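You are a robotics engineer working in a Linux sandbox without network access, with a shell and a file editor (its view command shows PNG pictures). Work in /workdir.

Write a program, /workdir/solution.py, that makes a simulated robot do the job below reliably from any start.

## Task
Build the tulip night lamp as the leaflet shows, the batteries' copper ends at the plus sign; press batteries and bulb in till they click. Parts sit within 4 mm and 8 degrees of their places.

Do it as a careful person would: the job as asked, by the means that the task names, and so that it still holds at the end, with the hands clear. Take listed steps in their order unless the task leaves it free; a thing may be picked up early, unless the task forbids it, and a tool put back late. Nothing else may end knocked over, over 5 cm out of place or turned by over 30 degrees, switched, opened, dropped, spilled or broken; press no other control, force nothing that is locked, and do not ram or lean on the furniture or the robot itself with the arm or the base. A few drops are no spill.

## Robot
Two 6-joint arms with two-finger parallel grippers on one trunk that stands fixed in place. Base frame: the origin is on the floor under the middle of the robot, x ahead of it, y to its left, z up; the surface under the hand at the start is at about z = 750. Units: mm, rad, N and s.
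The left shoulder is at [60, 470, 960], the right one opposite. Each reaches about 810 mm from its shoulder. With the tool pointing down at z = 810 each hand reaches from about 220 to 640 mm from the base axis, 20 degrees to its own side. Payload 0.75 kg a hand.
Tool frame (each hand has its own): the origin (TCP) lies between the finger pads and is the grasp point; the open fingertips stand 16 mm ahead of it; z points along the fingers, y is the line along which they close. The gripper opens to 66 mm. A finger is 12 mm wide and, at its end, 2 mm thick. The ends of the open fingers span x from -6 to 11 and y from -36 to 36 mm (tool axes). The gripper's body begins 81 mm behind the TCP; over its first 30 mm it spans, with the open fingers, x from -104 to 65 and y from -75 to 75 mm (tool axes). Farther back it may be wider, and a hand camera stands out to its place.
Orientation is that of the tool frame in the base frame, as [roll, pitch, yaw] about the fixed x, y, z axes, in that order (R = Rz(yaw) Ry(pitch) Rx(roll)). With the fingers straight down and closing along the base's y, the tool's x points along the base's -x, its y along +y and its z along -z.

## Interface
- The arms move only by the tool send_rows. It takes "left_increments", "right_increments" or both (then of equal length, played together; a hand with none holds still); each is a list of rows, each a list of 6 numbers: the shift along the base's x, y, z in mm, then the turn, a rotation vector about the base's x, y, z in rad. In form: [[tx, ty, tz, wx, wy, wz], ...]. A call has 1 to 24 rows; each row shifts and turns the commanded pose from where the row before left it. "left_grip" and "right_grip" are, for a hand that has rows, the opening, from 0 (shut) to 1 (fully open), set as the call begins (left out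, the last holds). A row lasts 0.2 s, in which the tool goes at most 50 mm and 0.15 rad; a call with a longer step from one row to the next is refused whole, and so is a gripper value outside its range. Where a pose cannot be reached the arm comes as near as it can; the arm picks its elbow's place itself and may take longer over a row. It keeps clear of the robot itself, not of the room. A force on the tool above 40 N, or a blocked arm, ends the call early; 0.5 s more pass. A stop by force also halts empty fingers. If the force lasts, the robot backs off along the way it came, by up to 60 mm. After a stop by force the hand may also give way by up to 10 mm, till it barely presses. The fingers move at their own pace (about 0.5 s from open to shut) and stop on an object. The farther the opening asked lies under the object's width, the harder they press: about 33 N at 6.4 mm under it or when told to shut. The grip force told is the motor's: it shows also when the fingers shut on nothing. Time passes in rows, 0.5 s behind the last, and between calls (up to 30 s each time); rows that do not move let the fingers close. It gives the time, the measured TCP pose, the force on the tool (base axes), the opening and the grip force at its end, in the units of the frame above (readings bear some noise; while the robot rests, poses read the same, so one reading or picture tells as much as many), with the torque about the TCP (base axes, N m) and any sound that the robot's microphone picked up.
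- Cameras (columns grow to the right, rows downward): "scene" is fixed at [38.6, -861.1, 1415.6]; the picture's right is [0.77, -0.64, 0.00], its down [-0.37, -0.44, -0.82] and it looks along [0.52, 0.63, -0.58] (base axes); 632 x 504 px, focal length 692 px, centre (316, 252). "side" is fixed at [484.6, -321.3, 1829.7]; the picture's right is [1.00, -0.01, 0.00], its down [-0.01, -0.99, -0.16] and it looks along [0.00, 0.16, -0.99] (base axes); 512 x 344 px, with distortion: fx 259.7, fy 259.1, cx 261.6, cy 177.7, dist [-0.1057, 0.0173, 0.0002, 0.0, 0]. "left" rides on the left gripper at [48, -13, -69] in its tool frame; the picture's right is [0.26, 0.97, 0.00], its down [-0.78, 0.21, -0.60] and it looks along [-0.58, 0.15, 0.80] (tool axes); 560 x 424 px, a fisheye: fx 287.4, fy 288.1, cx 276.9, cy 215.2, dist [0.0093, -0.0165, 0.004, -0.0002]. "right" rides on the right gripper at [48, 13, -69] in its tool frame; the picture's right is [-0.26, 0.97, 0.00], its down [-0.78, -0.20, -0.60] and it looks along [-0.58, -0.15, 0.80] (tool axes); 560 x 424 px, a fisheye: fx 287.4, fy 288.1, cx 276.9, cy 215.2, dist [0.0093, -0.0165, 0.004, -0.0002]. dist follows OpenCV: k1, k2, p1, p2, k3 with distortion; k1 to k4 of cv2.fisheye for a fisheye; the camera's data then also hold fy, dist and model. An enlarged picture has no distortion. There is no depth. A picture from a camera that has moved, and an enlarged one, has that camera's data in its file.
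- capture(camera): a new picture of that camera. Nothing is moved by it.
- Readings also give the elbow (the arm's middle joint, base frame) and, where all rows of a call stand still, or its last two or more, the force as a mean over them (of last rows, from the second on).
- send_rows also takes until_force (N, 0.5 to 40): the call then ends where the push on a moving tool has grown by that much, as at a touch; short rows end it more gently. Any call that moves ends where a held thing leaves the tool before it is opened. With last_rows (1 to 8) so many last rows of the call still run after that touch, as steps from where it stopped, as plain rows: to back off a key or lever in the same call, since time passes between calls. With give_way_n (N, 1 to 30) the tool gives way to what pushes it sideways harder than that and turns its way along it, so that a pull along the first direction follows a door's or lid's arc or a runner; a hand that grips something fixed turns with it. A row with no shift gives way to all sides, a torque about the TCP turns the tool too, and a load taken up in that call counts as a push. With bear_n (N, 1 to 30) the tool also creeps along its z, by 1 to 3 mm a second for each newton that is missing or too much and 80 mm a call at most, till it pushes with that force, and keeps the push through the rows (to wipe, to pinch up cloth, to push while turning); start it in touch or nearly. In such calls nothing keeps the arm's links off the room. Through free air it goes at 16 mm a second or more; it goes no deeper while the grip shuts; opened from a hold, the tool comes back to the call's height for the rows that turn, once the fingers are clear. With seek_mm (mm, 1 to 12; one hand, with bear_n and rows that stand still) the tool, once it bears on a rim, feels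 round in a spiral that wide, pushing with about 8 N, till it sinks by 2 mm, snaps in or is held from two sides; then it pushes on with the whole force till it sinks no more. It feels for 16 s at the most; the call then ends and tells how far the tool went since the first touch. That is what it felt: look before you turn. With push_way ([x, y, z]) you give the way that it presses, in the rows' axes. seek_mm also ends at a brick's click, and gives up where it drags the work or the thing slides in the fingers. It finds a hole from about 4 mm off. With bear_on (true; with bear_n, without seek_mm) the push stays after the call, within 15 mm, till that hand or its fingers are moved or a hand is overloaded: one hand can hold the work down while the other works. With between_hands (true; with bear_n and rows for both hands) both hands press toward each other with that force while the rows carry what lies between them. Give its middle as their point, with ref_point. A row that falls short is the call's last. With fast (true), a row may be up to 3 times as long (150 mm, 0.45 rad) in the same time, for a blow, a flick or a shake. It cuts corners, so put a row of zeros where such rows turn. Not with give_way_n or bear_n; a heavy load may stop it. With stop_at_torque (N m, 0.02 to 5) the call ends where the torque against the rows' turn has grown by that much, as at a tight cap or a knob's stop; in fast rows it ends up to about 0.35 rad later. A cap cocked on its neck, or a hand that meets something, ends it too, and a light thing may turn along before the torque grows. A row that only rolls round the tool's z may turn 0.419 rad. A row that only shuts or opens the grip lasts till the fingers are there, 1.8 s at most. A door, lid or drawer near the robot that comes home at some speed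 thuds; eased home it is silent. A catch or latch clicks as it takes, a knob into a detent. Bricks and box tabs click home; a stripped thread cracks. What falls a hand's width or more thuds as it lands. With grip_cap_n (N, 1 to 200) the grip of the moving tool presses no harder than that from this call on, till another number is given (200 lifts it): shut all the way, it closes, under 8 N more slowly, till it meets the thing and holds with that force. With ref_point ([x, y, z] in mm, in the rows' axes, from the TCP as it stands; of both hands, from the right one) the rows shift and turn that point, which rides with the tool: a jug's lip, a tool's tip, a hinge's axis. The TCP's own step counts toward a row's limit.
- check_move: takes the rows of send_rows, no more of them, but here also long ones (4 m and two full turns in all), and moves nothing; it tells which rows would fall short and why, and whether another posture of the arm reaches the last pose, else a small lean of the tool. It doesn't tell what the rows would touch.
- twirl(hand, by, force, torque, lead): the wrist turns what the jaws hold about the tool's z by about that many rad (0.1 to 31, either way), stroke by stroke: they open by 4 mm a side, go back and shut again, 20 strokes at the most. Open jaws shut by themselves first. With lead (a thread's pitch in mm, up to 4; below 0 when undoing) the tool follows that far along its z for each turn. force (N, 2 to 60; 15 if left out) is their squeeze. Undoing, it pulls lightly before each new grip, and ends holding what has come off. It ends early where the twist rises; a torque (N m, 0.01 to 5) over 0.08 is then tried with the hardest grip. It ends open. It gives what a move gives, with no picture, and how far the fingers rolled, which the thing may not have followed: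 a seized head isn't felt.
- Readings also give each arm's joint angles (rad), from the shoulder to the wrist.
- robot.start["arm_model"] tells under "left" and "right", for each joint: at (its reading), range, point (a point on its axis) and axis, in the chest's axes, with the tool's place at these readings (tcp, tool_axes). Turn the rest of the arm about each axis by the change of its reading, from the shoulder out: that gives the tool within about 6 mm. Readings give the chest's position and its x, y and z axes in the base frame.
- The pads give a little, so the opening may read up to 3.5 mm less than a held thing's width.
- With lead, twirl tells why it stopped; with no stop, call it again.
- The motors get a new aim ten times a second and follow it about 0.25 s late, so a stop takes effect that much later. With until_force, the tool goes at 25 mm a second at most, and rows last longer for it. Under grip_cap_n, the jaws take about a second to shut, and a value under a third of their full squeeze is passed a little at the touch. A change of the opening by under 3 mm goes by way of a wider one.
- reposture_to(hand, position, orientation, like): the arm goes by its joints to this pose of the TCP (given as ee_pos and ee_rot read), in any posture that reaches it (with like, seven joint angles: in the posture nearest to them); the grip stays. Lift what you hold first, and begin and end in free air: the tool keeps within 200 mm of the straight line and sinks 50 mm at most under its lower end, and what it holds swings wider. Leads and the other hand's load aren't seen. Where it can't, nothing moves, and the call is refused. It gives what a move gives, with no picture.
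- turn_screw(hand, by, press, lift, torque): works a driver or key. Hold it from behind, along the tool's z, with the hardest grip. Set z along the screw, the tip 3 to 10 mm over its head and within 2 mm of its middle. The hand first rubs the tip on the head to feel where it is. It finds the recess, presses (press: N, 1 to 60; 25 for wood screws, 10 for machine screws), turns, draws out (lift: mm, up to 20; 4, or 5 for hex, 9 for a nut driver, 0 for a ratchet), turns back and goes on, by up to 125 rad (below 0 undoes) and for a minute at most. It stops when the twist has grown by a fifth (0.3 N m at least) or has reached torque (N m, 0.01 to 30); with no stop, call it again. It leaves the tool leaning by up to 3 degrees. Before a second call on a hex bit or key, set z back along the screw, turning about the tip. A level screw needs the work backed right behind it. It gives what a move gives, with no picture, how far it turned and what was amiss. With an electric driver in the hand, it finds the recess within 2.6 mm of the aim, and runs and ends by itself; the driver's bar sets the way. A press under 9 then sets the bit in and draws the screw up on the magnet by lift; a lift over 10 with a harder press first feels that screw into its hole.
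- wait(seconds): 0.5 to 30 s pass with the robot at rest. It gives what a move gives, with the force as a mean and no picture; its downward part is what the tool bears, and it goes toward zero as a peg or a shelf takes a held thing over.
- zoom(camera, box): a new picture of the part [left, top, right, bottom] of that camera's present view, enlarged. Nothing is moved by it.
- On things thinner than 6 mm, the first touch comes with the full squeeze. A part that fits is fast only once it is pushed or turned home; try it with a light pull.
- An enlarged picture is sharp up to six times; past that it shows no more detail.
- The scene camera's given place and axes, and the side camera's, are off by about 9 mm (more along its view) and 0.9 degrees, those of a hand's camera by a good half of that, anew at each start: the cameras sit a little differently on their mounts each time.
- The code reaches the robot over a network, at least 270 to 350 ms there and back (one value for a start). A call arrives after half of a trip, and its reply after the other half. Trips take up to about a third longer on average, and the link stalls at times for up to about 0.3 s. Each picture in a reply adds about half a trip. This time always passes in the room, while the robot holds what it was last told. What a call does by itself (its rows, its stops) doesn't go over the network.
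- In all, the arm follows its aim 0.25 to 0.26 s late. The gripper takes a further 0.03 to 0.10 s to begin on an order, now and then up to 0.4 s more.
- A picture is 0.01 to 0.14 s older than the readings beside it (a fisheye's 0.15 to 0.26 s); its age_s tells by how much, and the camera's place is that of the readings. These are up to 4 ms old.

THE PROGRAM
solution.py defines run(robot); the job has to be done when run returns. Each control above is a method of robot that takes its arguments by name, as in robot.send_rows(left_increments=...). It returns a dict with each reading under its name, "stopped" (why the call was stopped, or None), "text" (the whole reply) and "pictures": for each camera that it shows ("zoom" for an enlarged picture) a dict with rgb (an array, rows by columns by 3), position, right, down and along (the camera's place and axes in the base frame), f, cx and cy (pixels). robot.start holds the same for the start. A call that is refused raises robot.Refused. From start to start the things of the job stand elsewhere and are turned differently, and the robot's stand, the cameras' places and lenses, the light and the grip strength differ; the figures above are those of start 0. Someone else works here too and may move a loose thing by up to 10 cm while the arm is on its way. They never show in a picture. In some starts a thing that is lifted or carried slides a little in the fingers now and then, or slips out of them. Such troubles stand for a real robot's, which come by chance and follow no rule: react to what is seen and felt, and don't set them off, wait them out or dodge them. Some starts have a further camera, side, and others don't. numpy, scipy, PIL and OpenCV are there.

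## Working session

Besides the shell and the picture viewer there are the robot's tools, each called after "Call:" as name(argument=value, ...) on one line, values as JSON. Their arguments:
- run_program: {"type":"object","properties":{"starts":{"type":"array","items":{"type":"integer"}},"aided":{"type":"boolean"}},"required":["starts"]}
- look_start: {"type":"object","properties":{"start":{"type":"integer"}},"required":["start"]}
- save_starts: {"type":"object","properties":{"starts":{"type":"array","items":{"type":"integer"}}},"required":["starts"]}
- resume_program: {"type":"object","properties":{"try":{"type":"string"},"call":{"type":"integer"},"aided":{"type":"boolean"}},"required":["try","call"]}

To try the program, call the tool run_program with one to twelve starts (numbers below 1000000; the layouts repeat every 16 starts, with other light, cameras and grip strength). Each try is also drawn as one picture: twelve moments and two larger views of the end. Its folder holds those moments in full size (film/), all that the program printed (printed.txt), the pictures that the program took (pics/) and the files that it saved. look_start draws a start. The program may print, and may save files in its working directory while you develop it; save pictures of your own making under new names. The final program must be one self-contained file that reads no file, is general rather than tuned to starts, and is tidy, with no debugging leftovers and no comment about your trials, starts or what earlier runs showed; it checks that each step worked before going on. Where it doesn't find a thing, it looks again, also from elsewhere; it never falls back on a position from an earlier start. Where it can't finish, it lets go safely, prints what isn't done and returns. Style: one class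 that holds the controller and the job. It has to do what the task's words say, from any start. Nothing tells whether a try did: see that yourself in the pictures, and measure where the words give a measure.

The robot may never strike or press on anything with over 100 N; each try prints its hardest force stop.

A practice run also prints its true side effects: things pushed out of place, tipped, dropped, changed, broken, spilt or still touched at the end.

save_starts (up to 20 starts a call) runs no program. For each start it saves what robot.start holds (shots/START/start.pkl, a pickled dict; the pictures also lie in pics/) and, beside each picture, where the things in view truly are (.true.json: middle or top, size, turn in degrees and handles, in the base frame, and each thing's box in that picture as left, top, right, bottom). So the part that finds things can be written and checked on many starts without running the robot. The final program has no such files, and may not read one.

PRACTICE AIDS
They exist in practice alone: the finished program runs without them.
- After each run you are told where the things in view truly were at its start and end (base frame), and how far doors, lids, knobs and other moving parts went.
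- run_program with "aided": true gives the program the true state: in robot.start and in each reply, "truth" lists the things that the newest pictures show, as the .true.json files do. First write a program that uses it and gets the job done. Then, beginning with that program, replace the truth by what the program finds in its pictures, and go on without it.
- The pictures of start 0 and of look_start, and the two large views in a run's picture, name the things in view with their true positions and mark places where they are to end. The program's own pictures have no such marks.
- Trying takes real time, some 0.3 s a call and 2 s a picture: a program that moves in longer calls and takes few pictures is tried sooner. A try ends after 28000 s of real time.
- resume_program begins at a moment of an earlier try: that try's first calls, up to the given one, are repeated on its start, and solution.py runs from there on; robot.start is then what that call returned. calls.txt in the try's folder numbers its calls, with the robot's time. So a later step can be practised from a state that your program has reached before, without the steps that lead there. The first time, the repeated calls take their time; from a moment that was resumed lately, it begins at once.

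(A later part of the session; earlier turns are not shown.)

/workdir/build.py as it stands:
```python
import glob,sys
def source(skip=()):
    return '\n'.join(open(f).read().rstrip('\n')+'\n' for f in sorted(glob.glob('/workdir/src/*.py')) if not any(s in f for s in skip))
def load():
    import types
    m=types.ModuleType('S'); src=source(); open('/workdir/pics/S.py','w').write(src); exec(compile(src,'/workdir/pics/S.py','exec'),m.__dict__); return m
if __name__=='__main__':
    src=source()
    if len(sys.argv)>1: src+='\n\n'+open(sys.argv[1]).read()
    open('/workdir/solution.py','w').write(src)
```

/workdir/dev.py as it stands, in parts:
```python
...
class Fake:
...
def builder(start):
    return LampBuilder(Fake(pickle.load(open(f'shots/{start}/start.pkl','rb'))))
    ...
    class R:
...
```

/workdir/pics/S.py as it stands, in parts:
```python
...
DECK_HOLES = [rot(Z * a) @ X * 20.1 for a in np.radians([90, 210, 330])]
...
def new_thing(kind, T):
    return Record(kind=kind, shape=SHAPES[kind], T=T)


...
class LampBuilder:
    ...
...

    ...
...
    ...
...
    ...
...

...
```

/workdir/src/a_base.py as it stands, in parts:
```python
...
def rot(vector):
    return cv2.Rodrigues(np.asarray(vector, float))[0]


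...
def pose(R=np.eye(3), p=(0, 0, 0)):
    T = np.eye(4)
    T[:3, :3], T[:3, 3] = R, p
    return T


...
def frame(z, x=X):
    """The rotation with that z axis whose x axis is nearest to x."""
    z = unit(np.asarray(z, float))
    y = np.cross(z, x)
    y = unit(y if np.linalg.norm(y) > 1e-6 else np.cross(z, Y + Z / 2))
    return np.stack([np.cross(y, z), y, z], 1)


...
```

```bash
        """Comes down on a slant until a point that rides with the tool is where the goal puts it.

        A joint that turns back sticks at first, so a goal that has been passed is flown at anew.
        """
        rates, way = slant(arm.shoulder, goal)
        for attempt in range(9):
            now = self.tool(arm)
            shift = apply(goal, point) - apply(now, point)
            ahead = (inverse(arm.shoulder, shifted(now, shift)) - self.joints(arm))[:3] / rates
            skewed = np.linalg.norm(step_between(now, goal)[3:]) > .022 + .003 * attempt
            if np.linalg.norm(shift) < within * (1 + attempt / 8) and not skewed:
                return True
            if skewed or ahead.min() < -2 * within:
                back = max(20, min(ahead.max(), 30))
                stopped = self.follow(arm, self.line(arm, [now, shifted(goal, -back * way), shifted(goal, -9 * way)], 7))
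            else:
                stopped = self.nudge(arm, shift - way * (.3 * ahead.min() if np.linalg.norm(shift) > 5 else 0))
            if stopped:
                return False
        return np.linalg.norm(apply(goal, point) - apply(self.tool(arm), point)) < 3 * within

    def sink(self, arm, goal, point, step):
        """Goes straight down to the goal in steps; gives the height above it at which something held it up."""
        for _ in range(14):
            left = apply(goal, point) - apply(self.tool(arm), point)
            drop = -left[2] / np.ceil(max(-left[2], .1) / step)
            if drop < .7:
                break
            before = self.tool(arm)[2, 3]
            stopped = self.nudge(arm, np.r_[np.clip(left[:2], -.2 * drop, .2 * drop), -drop])
            if stopped or before - self.tool(arm)[2, 3] < .6 * drop - .5:
                break
        return apply(self.tool(arm), point)[2] - apply(goal, point)[2]

    def balls(self, arm):
        balls = gripper(round(arm.gap))
        if arm.load is None:
            return balls
        hull = apply(arm.held, arm.load.shape.hull)
        return np.vstack([balls, np.c_[hull, np.ones(len(hull))]])

    def besides(self, *things):
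        """Everything that stands on the table but these."""
        skip = things + tuple(arm.load for arm in self.arms)
        return [thing for thing in self.things if all(thing is not other for other in skip)]

    def clearance(self, arm, postures):
        """For each posture, the least gap between the arm with its load and everything else."""
        own = np.array([arm_balls(arm.shoulder, q, self.balls(arm)) for q in postures])
        theirs = arm_balls(arm.other.shoulder, self.joints(arm.other), self.balls(arm.other))
        large, theirs = own[:, own[0, :, 3] > 8, None], theirs[theirs[:, 3] > 8]
        apart = np.linalg.norm(large[..., :3] - theirs[:, :3], axis=3) - large[..., 3] - theirs[:, 3]
        return np.minimum(room(own, self.besides(), self.floor).min(1), apart.min((1, 2)) - 25)

    def raised(self, arm, q, level):
        """The posture with the tool lifted to a level, and drawn in as far as that takes."""
        T = forward(arm.shoulder, q)
        if T[2, 3] >= level:
            return q
        inward = unit((arm.shoulder - T[:3, 3]) * (1, 1, 0))
        for back in range(0, 200, 10):
            lifted, cost = strain(arm.shoulder, shifted(T, Z * (level - T[2, 3]) + inward * back))
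            if cost < np.inf:
                break
        return np.clip(lifted, LOWEST, HIGHEST)

    def travel(self, arm, goal, then=(), gap=None):
        """Goes to a posture through free air, by the lowest way that keeps clear, and then along a path."""
        start, routes = self.joints(arm), []
        ends = list(zip(self.clearance(arm, [start, goal]), (forward(arm.shoulder, q)[:3, 3] for q in (start, goal))))
        for level in range(790, 1200, 25):
            vias = [start, self.raised(arm, start, level), self.raised(arm, goal, level), goal]
            path = sweep(arm.shoulder, vias, 28 if arm.load else 40) + [goal]
            places = np.array([forward(arm.shoulder, q)[:3, 3] for q in path])
            wanted = np.min([np.minimum(25, end - 2 + .15 * np.linalg.norm(places - place, axis=1))
                             for end, place in ends], 0)
            routes.append((min(0, (self.clearance(arm, path) - wanted).min()), -level, path))
            if routes[-1][0] == 0:
                break
        return self.follow(arm, max(routes)[2] + list(then), gap)

    def fly_in(self, arm, goal, height, gap=None):
        """Travels to a height over the goal and starts down the slant toward it."""
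        way = slant(arm.shoulder, goal)[1]
        poses = [shifted(goal, -24 * way + Z * max(0, height - 24)), shifted(goal, -24 * way), shifted(goal, -13 * way)]
        return self.travel(arm, inverse(arm.shoulder, poses[0]), self.line(arm, poses, 14), gap)

    def park(self, arm):
        if not arm.parked:
            self.travel(arm, inverse(arm.shoulder, pose(DOWN, (290, arm.shoulder[1] * .92, 1075))))
            arm.parked = True

    # ------------------------------------------------------------ looking

    def look(self, arm, points=None, margin=0.):
        """A view from a hand's camera: the whole of it, or enlarged on some points and a margin around them."""
        view = Record(arm=arm, q=arm.q, lens=arm.lens, T=self.tool(arm) @ self.mount(arm), tints={},
                      mask=finger_mask(arm.lens, self.mount(arm), arm.gap, arm.size))
        if points is None:
            picture = self.robot.capture(camera=arm.name)['pictures'][arm.name]
        else:
            size = np.array(arm.size[::-1])
            pixels = np.clip(pixels_of(view, points), 0, size)
            spare = arm.lens.f[0] * margin / np.linalg.norm(points.mean(0) - view.T[:3, 3])
            half = np.clip(np.ptp(pixels, axis=0).max() / 2 + spare, 46, 180)
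            centre = np.clip((pixels.min(0) + pixels.max(0)) / 2, half, size - half)
            corners = [int(c) for c in np.r_[centre - half, centre + half]]
            picture = self.robot.zoom(camera=arm.name, box=corners)['pictures']['zoom']
            view.lens = lens_of(picture)
            grid = np.stack(np.meshgrid(*(np.arange(n) for n in picture['rgb'].shape[1::-1])), -1)
            view.mask = sample(view.mask, project(arm.lens, rays_of(view, grid) @ view.T[:3, :3]), 1.)
        view.tone = cv2.GaussianBlur(picture['rgb'] * arm.gains, (0, 0), .6)
        self.trace('look', view)
        return view

    def look_at(self, arm, things, margin):
        return self.look(arm, np.vstack([apply(thing.T, thing.shape.hull) for thing in things]), margin)

    def hiding(self, thing=None):
        """The shapes that may hide a thing."""
        for arm in self.arms:
            if arm.load:
                arm.load.T = self.tool(arm) @ arm.held
        return [(other.shape, other.T) for other in self.things
                if other is not thing and other.kind not in ('stand', 'unseen', 'dome')]

    def vantages(self, arm, point, near, far, aside=0.):
        """Free postures from which the camera sees the point past the fingers, each with its strain and its ray."""
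        mount, found = self.mount(arm), []
        heading = np.arctan2(*(point - arm.shoulder)[1::-1])
        ranges = [(-2.6, 2.6), (-.5, 1.), (-.4, .4), (-aside, aside), (-.4 - aside / 4, -.35), (near, far)]
        for yaw, tilt, lean, across, down, reach in self.random.uniform(*np.transpose(ranges), (700, 6)):
            R = rot(Z * (heading + yaw)) @ rot([lean, -tilt, 0]) @ DOWN
            ray = R @ mount[:3, :3] @ unit(np.array([across, down, 1]))
            q, cost = strain(arm.shoulder, pose(R, point - reach * ray - R @ mount[:3, 3]))
            if cost < 4 and ray[2] < -.5:
                found.append(Record(q=q, cost=cost, ray=ray, reach=reach))
        return [v for v, gap in zip(found, self.clearance(arm, [v.q for v in found]) if found else []) if gap > 20]

    def survey(self, arm, stray=0.):
        """Whole views of the arm's side of the table, from above."""
        self.park(arm.other)
        views = []
        for y in sorted(LOOKOUTS[arm.name], key=lambda y: abs(y - self.tool(arm)[1, 3])):
            x, across, yaw = self.random.uniform(-1, 1, 3) * stray * (60, 60, .9)
            heading = .3 * np.arctan2(y - arm.shoulder[1], 240) + yaw
            self.travel(arm, inverse(arm.shoulder, pose(rot(Z * heading) @ DOWN, (310 + x, y + across, 1075))), gap=OPEN)
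            views.append(self.look(arm))
        return views

    # ------------------------------------------------------------ calibration

    def camera(self, arm, q, error):
        return forward(SHOULDERS[arm.name] + error[12:], q + error[:6]) @ arm.mount @ twist(error[6:12])

    def mismatch(self, sighting, error, T):
        return sighting.weight @ untwist(inv(self.camera(sighting.arm, sighting.q, error) @ sighting.seen) @ T)

    def adjust(self):
        """Solves for both arms' joint offsets, camera mounts and shoulders, and for the landmarks' places."""
        marks = list({id(s.mark): s.mark for s in self.sightings}.values())

        def unpack(x):
            errors = {arm.name: error for arm, error in zip(self.arms, x[:30].reshape(2, 15) * ERROR_SPREADS)}
            return errors, {id(mark): shifted(spin(yaw), (a, b, TABLE))
                            for mark, (a, b, yaw) in zip(marks, x[30:].reshape(-1, 3))}

        def residuals(x):
            errors, places = unpack(x)
            return np.concatenate([x[:30]] + [self.mismatch(s, errors[s.arm.name], places[id(s.mark)])
                                              for s in self.sightings])

        start = [arm.error / ERROR_SPREADS for arm in self.arms] + [np.r_[m.T[:2, 3], yaw_of(m.T)] for m in marks]
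        solved = least_squares(residuals, np.concatenate(start), method='lm', ftol=1e-4)
        errors, places = unpack(solved.x)
        for arm in self.arms:
            arm.error = errors[arm.name]
            arm.shoulder = SHOULDERS[arm.name] + arm.error[12:]
        for mark in marks:
            mark.T = places[id(mark)]
        return 2 * solved.cost

    def note_sighting(self, view, thing, result):
        """Adds a sighting; one that contradicts the earlier ones shows that the landmark was moved."""
        noise = np.linalg.inv(result.seen / 8 + 1e-6 * np.eye(6)) + np.diag([.4] * 3 + [.003] * 3) ** 2
        sighting = Record(arm=view.arm, q=view.q, mark=thing.mark, seen=inv(view.T) @ result.T,
                          weight=np.linalg.cholesky(np.linalg.inv(noise)).T)
        before = self.adjust() if self.sightings else 0
        self.sightings.append(sighting)
        growth = self.adjust() - before
        if growth > 60:
            sighting.mark = thing.mark = Record(T=result.T)
            self.adjust()
        thing.T = thing.mark.T
        self.trace('sighting', growth)

    def sensitivity(self, arm, q, T):
        """How a sighting of a landmark at T changes with each of the arm's errors and with the landmark's place."""
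        sighting = Record(arm=arm, q=q, seen=inv(self.camera(arm, q, arm.error)) @ T, weight=np.diag([2.] * 3 + [200.] * 3))
        return np.array([self.mismatch(sighting, arm.error + d * ERROR_SPREADS * 1e-3, T) * 1e3 for d in np.eye(15)[:12]]
                        + [sighting.weight[i] * size for i, size in ((0, 100), (1, 100), (5, 1))]).T

    def landmark(self, arm, kind, views):
        """Finds a large thing in an arm's views, before the arm is calibrated."""
        for attempt in range(1, 4):
            found = [(result, view) for view in views for result in detect([view], SHAPES[kind], [], 2)]
            self.trace('landmark', kind, found)
            result, view = max(found, key=lambda pair: pair[0].share, default=(None, None))
            if result and result.share > .6:
                thing = new_thing(kind, result.T)
                thing.mark = Record(T=result.T)
                self.note_sighting(view, thing, result)
                return thing
            views = self.survey(arm, attempt / 3)
        raise RuntimeError(f'the {kind} was not found')

    def calibrate(self, arm, thing, count):
        """Looks at a landmark from the postures that tell most about the arm's errors."""
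        for _ in range(count + 4):
            rates = [self.sensitivity(arm, s.q, s.mark.T) for s in self.sightings if s.arm is arm]
            doubt = np.linalg.inv(np.eye(15) + sum(J.T @ J for J in rates))
            options = [v for v in self.vantages(arm, thing.T[:3, 3], 230, 450, .5)
                       if thing.T[0, 3] + v.ray[0] * 90 / v.ray[2] > 270]
            for v in options:
                J = self.sensitivity(arm, v.q - arm.error[:6], thing.T)
                v.spread = J @ doubt @ J.T
                v.worth = np.linalg.slogdet(np.eye(6) + v.spread)[1] - .6 * abs(v.q - self.joints(arm)).max()
            if not options:
                return
            best = max(options, key=lambda v: v.worth)
            fresh = not any(s.arm is arm and s.mark is thing.mark for s in self.sightings)
            error = np.clip(np.sqrt(np.trace(best.spread[:3, :3])), 25 if fresh else 8, 45)
            self.travel(arm, best.q)
            view, spreads = self.look_at(arm, [thing], error), [error] * 3 + [error / 200] * 3
            result = fit([view], thing.shape, search(view, thing.shape, [thing.T], error)[0], 6, spreads)
            self.trace('fit', 'cal', thing, result)
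            if result.share < .7:
                view = self.look(arm)
                result = next(iter(detect([view], thing.shape, [], 2)), result)
                self.trace('fit', 'recal', thing, result)
            if result.share >= .7:
                result.T = result.T @ min(spins(2), key=lambda turn: abs(yaw_of(inv(thing.T) @ result.T @ turn)))
                self.note_sighting(view, thing, result)
                count -= 1
            if not count:
                return

    # ------------------------------------------------------------ finding things

    def take_stock(self):
        """Calibrates both arms and finds everything on the table."""
        right, left = self.arms
        views = self.survey(right)
        self.foot = self.landmark(right, 'foot', views)
        self.calibrate(right, self.foot, 5)
        views += self.survey(left)
        board = self.landmark(left, 'board', views[-len(LOOKOUTS['left']):])
        self.calibrate(left, board, 4)
        self.calibrate(left, self.foot, 2)
        board.T = board.mark.T
        for view in views:
            view.T = self.camera(view.arm, view.q, view.arm.error)
        self.lamp = [self.foot]
        self.things += [self.foot, board, self.find_leaflet(views)]
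        for attempt in range(1, 5):
            for kind in self.missing():
                self.collect(views, kind)
            if not self.missing():
                break
            views = self.survey(left, attempt / 4) + self.survey(right, attempt / 4)
        else:
            raise RuntimeError('not found: ' + ', '.join(self.missing()))
        self.things = [thing for thing in self.things if thing.kind != 'unseen']
        self.floor = TABLE + 12

    def find_leaflet(self, views):
        poses = [shifted(spin(yaw), (x, y, TABLE))
                 for x, y, yaw in product(range(480, 760, 10), range(-360, 361, 20), (-.2, -.1, 0, .1, .2))]
        scores = sum(likeness(coarser(view, poses[len(poses) // 2][:3, 3], 4), SHAPES['leaflet'], poses, 10) for view in views)
        return new_thing('leaflet', poses[np.argmax(scores)])

    def of_kind(self, kind):
        return [thing for thing in self.things if thing.kind == kind]

    def missing(self):
        return [kind for kind, count in STOCK.items() if len(self.of_kind(kind)) < count]

    def candidates(self, views, kind, thing=None, tries=3):
        """Fits of a kind of part that are neither another known part nor found to be false."""
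        taken = [middle_of(other) for other in self.of_kind(kind) if other is not thing] + getattr(thing, 'false', [])
        found = detect(views, SHAPES[kind], self.hiding(thing), tries)
        self.trace('candidates', kind, found)
        return [result for result in found if result.share > .5
                and all(np.linalg.norm(apply(result.T, SHAPES[kind].middle) - place) > 12 for place in taken)]

    def collect(self, views, kind):
        for result in self.candidates(views, kind, tries=STOCK[kind] + 2):
            thing = new_thing(kind, result.T)
            apart = all(np.linalg.norm(middle_of(thing) - middle_of(other)) > 12 for other in self.of_kind(kind))
            if apart and kind in self.missing():
                self.things.append(thing)

    def put(self, thing, T):
        """Notes a thing's pose; the parts of the lamp keep together."""
        change = T @ inv(thing.T)
        for part in self.lamp if any(thing is part for part in self.lamp) else [thing]:
            part.T = change @ part.T

    def track(self, view, thing, error):
        """Refines the pose of a thing that is about where it was; tells whether it is."""
        firm = any(thing is part for part in self.lamp)
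        result = fit([view], thing.shape, thing.T, error, ON_TABLE if firm else LOOSE, others=self.hiding(thing))
        self.trace('fit', 'track', thing, result)
        if result.share > .6:
            self.put(thing, result.T)
        return result.share > .6

    def face(self, thing):
        """Brings the handier free camera close over a thing, with a clear line of sight."""
        point, options = middle_of(thing), []
        near = 110 + thing.shape.radius
        for arm in self.arms:
            for v in self.vantages(arm, point, near, near + 90) if arm.load is None else []:
                line = point - v.ray * np.linspace(thing.shape.radius, v.reach, 16)[:, None]
                hidden = room(np.c_[line, np.linspace(.6 * thing.shape.radius, 5, 16)], self.besides(thing), 0).min() < 0
                turn = abs(v.q - self.joints(arm)).max()
                options.append((.3 * v.cost + 6 * abs(v.ray[2] + .92) + 3 * hidden + .4 * turn + v.reach / 100, arm, v))
        if not options:
            raise RuntimeError(f'the {thing.kind} is out of sight')
        _, arm, best = min(options, key=lambda option: option[0])
        self.park(arm.other)
        self.travel(arm, best.q, gap=OPEN)
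        return arm

    def find(self, thing):
        """Makes sure where a thing is by a close look, and searches the table if it is not there."""
        thing.false = []
        for attempt in range(7):
            arm = self.face(thing)
            view = self.look_at(arm, [thing], 18)
            firm = thing is self.foot
            result = recognise([view], thing.shape, [thing.T], 9, self.hiding(thing), ON_TABLE if firm else LOOSE)
            if result.share < .75:
                result = max([result] + self.candidates([view], thing.kind, thing, 1), key=lambda r: r.share)
            self.trace('fit', 'find', thing, result)
            if result.share > .62:
                return self.put(thing, result.T)
            thing.false += [middle_of(thing)] * (attempt % 3 == 2)
            found = self.candidates([self.look(arm)], thing.kind, thing)
            if not found and attempt:
                free = [arm for arm in self.arms if arm.load is None]
                found = self.candidates([v for arm in free for v in self.survey(arm, attempt / 6)], thing.kind, thing)
            if found:
                self.put(thing, found[0].T)
        raise RuntimeError(f'the {thing.kind} was lost')

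    # ------------------------------------------------------------ planning a move

    def easiest(self, arm, thing, hold, places, height):
        """Of several poses of a part, the one at which the arm can best hold it that way, with its cost."""
        options = []
        for T in places:
            tool = T @ hold.T
            if tool[2, 2] < .05:
                (q, low), (_, high) = strain(arm.shoulder, tool), strain(arm.shoulder, shifted(tool, Z * height))
                options += [(low + high, T, q)] * int(low + high < 12)
        if not options:
            return np.inf, None
        balls = np.array([arm_balls(arm.shoulder, q, gripper(round(hold.gap))) for _, _, q in options])
        sizes, things = balls[0, :, 3], self.besides(thing)
        tight = np.maximum(0, .2 * sizes + .5 - room(balls, things)).max(1)
        close = np.max([(np.maximum(0, 1 - room(balls + (0, 0, lift, 0), things) / (3 + .7 * sizes)) ** 2).max(1)
                        for lift in (4, 25, 55)], 0)
        costs = np.array([cost for cost, _, _ in options]) + 3 * tight + 4 * close
        return costs.min(), options[costs.argmin()][1]

    def plan(self, arm, thing, start, goals):
        """The easiest way for an arm to take a part from a pose to one of the goals."""
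        style, turns = HANDLING[thing.kind], spins(thing.shape.turns)
        if thing.shape.turns == ROUND:
            start, *goals = (pose(frame(T[:3, 2], Z + .01 * X), T[:3, 3]) for T in [start] + goals)
        best = Record(cost=np.inf)
        for hold in sorted(style.holds, key=lambda hold: hold.cost):
            if hold.cost >= best.cost:
                break
            taking, source = self.easiest(arm, thing, hold, [start @ turn for turn in turns], style.reach_in + 25)
            if hold.cost + taking < best.cost:
                placing, goal = self.easiest(arm, thing, hold, [T @ turn for T in goals for turn in turns], style.hover)
                if hold.cost + taking + placing < best.cost:
                    best = Record(cost=hold.cost + taking + placing, arm=arm, hold=hold, source=source, goal=goal)
        return best

    def relay(self, thing, seat):
        """A plan to lay a part down on a free spot from which it is easier to take to its seat."""
        rest, headings = thing.shape.rests[-1]
        rest = shifted(rest, -apply(rest, thing.shape.middle) * (1, 1, 0) - Z * apply(rest, thing.shape.hull)[:, 2].min())
        spots = np.array([(x, y, TABLE + 14, 12) for x, y in product(range(250, 480, 15), range(-240, 241, 15))], float)
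        free = room(spots, self.besides(thing), 0, 120) - thing.shape.radius
        far = np.max([np.linalg.norm(spots[:, :2] - shoulder[:2], axis=1) for shoulder in SHOULDERS.values()], 0)
        merit, plans = np.minimum(free, 35) - .25 * np.maximum(far, 560), []
        for _ in range(3):
            spot = spots[merit.argmax(), :2]
            merit[np.linalg.norm(spots[:, :2] - spot, axis=1) < 60] = -np.inf
            for turn in spins(4):
                via = shifted(turn @ rest, (*spot, TABLE))
                first = min((self.plan(arm, thing, thing.T, [via]) for arm in self.arms), key=lambda plan: plan.cost)
                if first.cost < min([plan.cost for plan in plans], default=np.inf):
                    first.cost += min(self.plan(arm, thing, via, [seat]).cost for arm in self.arms)
                    plans.append(first)
        return min(plans, key=lambda plan: plan.cost, default=Record(cost=np.inf))

    # ------------------------------------------------------------ handling a part

    def pick(self, thing, plan):
        """Takes hold of a part and lifts it; tells whether it is in the hand."""
        arm, hold, style = plan.arm, plan.hold, HANDLING[thing.kind]
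        thing.T, pads = plan.source, np.array([2.5, 0, 10])
        self.park(arm.other)
        self.fly_in(arm, shifted(thing.T @ hold.T, Z * style.reach_in), 30, hold.gap)
        if not self.track(self.look_at(arm, [thing], 10), thing, 5):
            return False
        shift, turn = misplacement(thing.shape, thing.T, plan.source)
        goal = thing.T @ hold.T
        arrived = shift < 10 and turn < 10 and self.glide(arm, shifted(goal, Z * style.reach_in), pads, 1.)
        if arrived and self.sink(arm, goal, pads, 10) < 3:
            self.send(arm, np.zeros((4, 6)), 0)
            if abs(arm.gap - hold.width + 1.5) < 4.5:
                arm.load, arm.held = thing, inv(self.tool(arm)) @ thing.T
                arm.held[1, 3] -= apply(arm.held, apply(hold.T, pads))[1]
                self.rise(arm, 45)
                return self.holding(arm, hold)
            self.send(arm, np.zeros((3, 6)), hold.gap)
        self.rise(arm, 40)
        return False

    def holding(self, arm, hold):
        """Whether the part is still in the hand; if not, it is taken to be on the table below."""
        if arm.gap > hold.width - 8:
            return True
        thing, arm.load = arm.load, None
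        thing.T = self.tool(arm) @ arm.held
        thing.T = shifted(thing.T, Z * (TABLE - apply(thing.T, thing.shape.hull)[:, 2].min()))
        return False

    def aim(self, arm, hold, anchor, error):
        """Measures the part in the hand, and the anchor below it, in one view; tells whether both were seen."""
        thing = arm.load
        others = self.hiding(thing)
        view = self.look_at(arm, [thing] + [anchor] * bool(anchor), 8)
        found = anchor is None or self.track(view, anchor, error)
        result = fit([view], thing.shape, thing.T, error, IN_HAND, others=others)
        if result.share < .7:
            pinch = apply(thing.T @ hold.T, (2.5, 0, 10))
            starts = [pose(p=pinch) @ pose(rot(self.tool(arm)[:3, 1] * a)) @ shifted(thing.T, -pinch)
                      for a in np.arange(-8, 9) * .08]
            starts = search(view, thing.shape, starts, 9, 3)
            result = max([result] + [fit([view], thing.shape, T, 4, IN_HAND, others=others) for T in starts],
                         key=lambda r: r.share)
        self.trace('fit', 'held', thing, result)
        if result.share > .5:
            arm.held, thing.T = inv(self.tool(arm)) @ result.T, result.T
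        return found and result.share > .5

    def press(self, arm, point, most):
        """Presses down at a point that rides with the tool, harder and harder; tells whether it clicked."""
        J = jacobian(arm.shoulder, self.joints(arm), apply(self.tool(arm), point))
        start, force, clicked = self.joints(arm), 0, False
        aims = [self.tool(arm)]
        while force < most and not clicked:
            force += 6
            aims.append(forward(arm.shoulder, start + J.T @ np.r_[-Z * force, 0, 0, 0] / STIFFNESS))
            stopped = self.send(arm, [step_between(*aims[-2:]) / 2] * 2 + [np.zeros(6)])
            clicked = 'click' in self.reply['text']
            if stopped:
                return clicked
        self.send(arm, [step_between(aims[-1], self.tool(arm)) / 3] * 3)
        return clicked

    def place(self, thing, plan, anchor):
        """Carries the part in the hand to its goal and lets go; tells whether it went all the way in."""
        arm, hold, style = plan.arm, plan.hold, HANDLING[thing.kind]
        seat = inv(anchor.T) @ plan.goal if anchor else plan.goal
        lead = min(thing.shape.hull[:, 2]) * Z * (thing.kind != 'battery' and bool(anchor))

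        def goal(height):
            return shifted((anchor.T @ seat if anchor else seat) @ inv(arm.held), Z * height)

        for attempt in range(4):
            self.fly_in(arm, goal(style.entry), style.hover - style.entry)
            if not self.holding(arm, hold):
                return False
            if not self.aim(arm, hold, anchor, 5):
                if anchor and attempt:
                    self.rise(arm, style.hover - style.entry)
                    self.find(self.foot)
                    self.park(arm.other)
                continue
            if not self.glide(arm, goal(style.entry + 5), apply(arm.held, lead), 2.):
                continue
            if not (self.aim(arm, hold, anchor, 2.5) and self.glide(arm, goal(style.entry), apply(arm.held, lead), .6)):
                continue
            left = self.sink(arm, goal(-2), apply(arm.held, lead), 6) - 2
            self.trace('sunk', left)
            clicked = style.push and anchor and left < style.entry - 4 and self.press(arm, apply(arm.held, lead), style.push)
            self.aim(arm, hold, anchor, 2.5)
            shift, turn = misplacement(thing.shape, self.tool(arm) @ arm.held, anchor.T @ seat if anchor else seat)
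            self.trace('seated', shift, turn, clicked)
            if clicked or shift < 5 and turn < 10:
                break
            self.rise(arm, style.hover - left)
            if not self.holding(arm, hold):
                return False
        else:
            raise RuntimeError(f'the {thing.kind} would not go into its place')
        self.let_go(arm, hold.gap)
        return bool(clicked) or not (style.push and anchor)

    def let_go(self, arm, gap):
        self.send(arm, np.zeros((3, 6)), gap)
        thing, arm.load = arm.load, None
        thing.T = self.tool(arm) @ arm.held
        self.rise(arm, HANDLING[thing.kind].reach_in + 25)

    def install(self, thing, anchor, seat):
        """Brings a part to its seat, given in the anchor's frame, and checks that it sits there."""
        for _ in range(7):
            self.find(thing)
            goal = anchor.T @ seat
            plan = min((self.plan(arm, thing, thing.T, [goal]) for arm in self.arms), key=lambda plan: plan.cost)
            detour = self.relay(thing, goal) if plan.cost > 7 else plan
            direct = plan.cost <= detour.cost + 2
            plan = plan if direct else detour
            self.trace('plan', thing, plan, direct)
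            if plan.cost == np.inf:
                raise RuntimeError(f'the {thing.kind} is out of reach')
            if self.pick(thing, plan) and self.place(thing, plan, anchor if direct else None) and direct:
                view = self.look_at(plan.arm, [thing, anchor], 8)
                seen = self.track(view, anchor, 3) and self.track(view, thing, 4)
                shift, turn = misplacement(thing.shape, thing.T, anchor.T @ seat)
                self.trace('checked', seen, shift, turn)
                if seen and shift < 4 and turn < 8:
                    return self.lamp.append(thing)
        raise RuntimeError(f'the {thing.kind} is not in its place')

    # ------------------------------------------------------------ the leaflet's steps

    def loose(self, kind):
        """The part of a kind that is nearest to the foot and not yet in the lamp."""
        parts = [thing for thing in self.of_kind(kind) if all(thing is not part for part in self.lamp)]
        return min(parts, key=lambda thing: np.linalg.norm(middle_of(thing) - middle_of(self.foot)))

    def build(self):
        self.take_stock()
        self.find(self.foot)
        for y in (-21, 21):
            self.install(self.loose('battery'), self.foot, pose(frame(X, Z), (0, y, 19.2)))
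        deck, dome = self.loose('deck'), self.loose('dome')
        self.install(deck, self.foot, pose(p=Z * 30))
        self.install(self.loose('bulb'), deck, pose(p=Z * 10))
        for hole in DECK_HOLES:
            self.install(self.loose('tulip'), deck, pose(p=hole + Z * 4))
        self.install(dome, self.foot, pose(p=Z * 34))
        dome.T = pose(frame(dome.T[:3, 2], self.foot.T[:3, 0]), dome.T[:3, 3])
        self.install(self.loose('ring'), dome, pose(p=Z * 143))
        for arm in self.arms:
            self.park(arm)

    def trace(self, *what):
        pass
EOF
python3 -c "
from dev import *
b=builder(0); print(b.arms[0].gains,b.arms[1].q,{k:(len(s.hull),round(s.radius)) for k,s in SHAPES.items()},{k:len(h.holds) for k,h in HANDLING.items()})"
```

```text
[1.   0.99 1.01] [-0.93  0.42  1.05 -0.    1.69 -0.93] {'foot': (48, 69), 'board': (16, 148), 'deck': (36, 57), 'battery': (48, 25), 'bulb': (72, 23), 'tulip': (60, 53), 'dome': (72, 101), 'ring': (49, 29), 'leaflet': (14, 256), 'stand': (8, 740), 'unseen': (8, 775)} {'battery': 28, 'deck': 32, 'bulb': 16, 'tulip': 14, 'dome': 5, 'ring': 40}
```

```bash
cd /workdir && cat > scene.py <<'EOF'
from dev import *
KIND={'wooden lamp foot':'foot','green moss deck':'deck','pink chenille tulip':'tulip','clear dome':'dome','pink bow ring':'ring','teal battery':'battery','plug-in bulb':'bulb','tulip board':'board'}
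def truths(s):
    T={}
    for f in glob.glob(f'shots/{s}/pics/*.true.json'):
        for t in json.load(open(f))['things']: T[t['name'],tuple(t['centre'])]=t
    return list(T.values())
def scene(s):
    b=builder(s); b.things=b.things[:1]; b.floor=762
    for t in truths(s):
        k=KIND.get(t['name'],'leaflet' if 'leaflet' in t['name'] else None); c=np.array(t['centre']); R=rot(Z*np.radians(t['yaw']))
        if k is None: continue
        if k=='leaflet': T=pose(rot(Z*np.radians(t['yaw']+90)),(*c[:2],750))@pose(p=X*-121.5)
        elif k=='battery': T=pose(frame(R@X,Z),c)
        elif k=='bulb': R=frame(R@[0,-1,.09],Z); T=pose(R,c-R@Z*23)
        elif k=='ring': T=pose(R,np.r_[(c+R@Y*5)[:2],t['foot_top_z'][0]+1])
        else: T=pose(R,np.r_[c[:2],t['foot_top_z'][0]])
        b.things.append(new_thing(k,T))
    b.foot=b.of_kind('foot')[0]; b.lamp=[b.foot]
    if not b.of_kind('leaflet'): b.things.append(new_thing('leaflet',pose(p=(max(600,b.foot.T[0,3]+65),-80,750))))
    return b
def lean_of(h): return np.degrees(np.arctan2(-h.T[2,0],-h.T[2,2]))
if __name__=='__main__':
  for s in map(int,sys.argv[1:]):
    b=scene(s); o=f'{s}:'; t0=time.time()
    def go(k,anchor,seat):
        global o
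        if not [t for t in b.of_kind(k) if all(t is not p for p in b.lamp)]: o+=' (no %s)'%k; return new_thing(k,anchor.T@seat)
        t=b.loose(k); g=anchor.T@seat; p=min((b.plan(a,t,t.T,[g]) for a in b.arms),key=lambda p:p.cost)
        o+=f' {k[:3]} '+('%s%.1f/%.0f'%(p.arm.name[0],p.cost,lean_of(p.hold)) if p.cost<np.inf else 'inf')
        if p.cost>7:
            r=b.relay(t,g); o+='[%s%.1f]'%(r.arm.name[0],r.cost) if r.cost<np.inf else '[inf]'
        t.T=g; b.lamp.append(t); return t
    for y in (-21,21): go('battery',b.foot,pose(frame(X,Z),(0,y,19.2)))
    d=go('deck',b.foot,pose(p=Z*30)); go('bulb',d,pose(p=Z*10))
    for h in DECK_HOLES: go('tulip',d,pose(p=h+Z*4))
    d=go('dome',b.foot,pose(p=Z*34)); go('ring',d,pose(p=Z*143)); print(o,'%.0fs'%(time.time()-t0),flush=True)
EOF
(python3 scene.py 0 1 2 3 4 5 6 7 > /tmp/a.txt 2>&1 & OMP_NUM_THREADS=1 python3 scene.py 8 9 10 11 12 13 14 15 > /tmp/b.txt 2>&1; wait); cat /tmp/a.txt /tmp/b.txt
```

```text
Still running in the background as job /tmp/bash_jobs.1000/8779a10685e1 (pid 2945).
```

```bash
cat /tmp/a.txt /tmp/b.txt; ps aux | grep scene.py | head -3
```

```text
0: bat r2.3/75 bat r31.1/-75[l1.8] dec r0.1/12 bul r0.6/55 tul r0.0/25 tul r0.3/35 tul r3.2/45 dom r0.5/32 rin inf[r92.9] 68s
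1: bat r10.3/90[l7.8] bat l22.6/75[l1.8] dec r0.2/12 bul l4.9/75 tul r0.0/25 tul r1.6/45 tul l1.6/45 dom r0.6/32 rin r71.8/30[r2.4] 133s
2: bat inf[l0.3] bat inf[l0.3] dec r0.1/12 bul r6.0/90 tul r0.0/25 tul r0.4/35 tul r3.3/45 dom r0.0/22 rin r3.1/-0 78s
3: bat r0.3/90 bat l33.3/-45[l16.7] dec r0.3/12 bul r8.9/-45[l5.9] tul r0.1/15 tul r0.1/25 tul r0.9/35 dom r0.0/22 rin r1.7/30 91s
4: bat r29.8/-75[l13.7] bat l15.2/-90[l8.4] dec r0.3/-0 bul l9.7/75[l9.5] tul r0.1/25 tul r0.5/35 tul r2.7/45 dom r0.1/22 rin r0.6/-0 118s
5: bat r0.7/-90 bat r35.6/-90[l8.4] dec r0.2/12 bul r44.6/90[l10.4] tul r0.0/25 tul r0.2/25 tul r17.7/35[r35.6] dom r0.0/22 rin r0.6/-0 128s
8: bat r0.5/90 bat inf[l10.9] dec r0.2/12 bul inf[l60.7] tul r0.0/25 tul r0.4/35 tul r12.1/70[r22.7] dom r0.0/22 rin r1.9/30 109s
9: bat r0.9/-90 bat l41.5/120[l1.8] dec r0.1/12 bul r11.1/90[r10.4] tul r0.1/25 tul r0.6/35 tul r5.9/45 dom r0.0/22 rin r0.6/15 65s
10: bat r1.2/90 bat r63.8/60[l23.5] dec r0.2/12 bul r0.9/55 tul r0.0/25 tul r0.1/25 tul r1.4/35 dom r0.4/32 rin inf[l1.7] 90s
11: bat r0.6/-90 bat r1.3/105 dec r0.3/-0 bul r1.3/65 tul r0.1/15 tul r0.1/15 tul r0.6/25 dom r0.0/22 rin r0.1/-0 10s
12: bat r0.5/-90 bat r2.3/-75 dec r0.1/12 bul r1.0/65 tul r0.0/25 tul r0.0/25 tul r0.4/25 dom r0.0/22 rin r1.0/-0 11s
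13: bat r0.5/-90 bat r34.2/-60[l2.1] dec r0.3/-0 bul l15.7/90[l10.1] tul r0.0/25 tul l1.6/45 tul r15.0/70[l19.6] dom r0.0/22 rin r0.2/15 126s
14: bat r1.2/-75 bat l11.8/-120[l3.1] dec r0.4/12 bul r0.8/55 tul r0.6/35 tul l0.6/35 tul l24.8/35[l18.9] dom r0.6/32 rin inf[l7.2] 75s
15: bat l17.7/-60[l10.6] bat l58.2/-60[l3.5] dec r0.2/12 bul l1.1/55 tul r0.1/25 tul r0.9/35 tul l8.0/70[l20.0] dom r0.0/22 rin r0.9/15 135s
agent     2970  0.0  0.0   4324  2652 ?        S    21:09   0:00 grep scene.py
```

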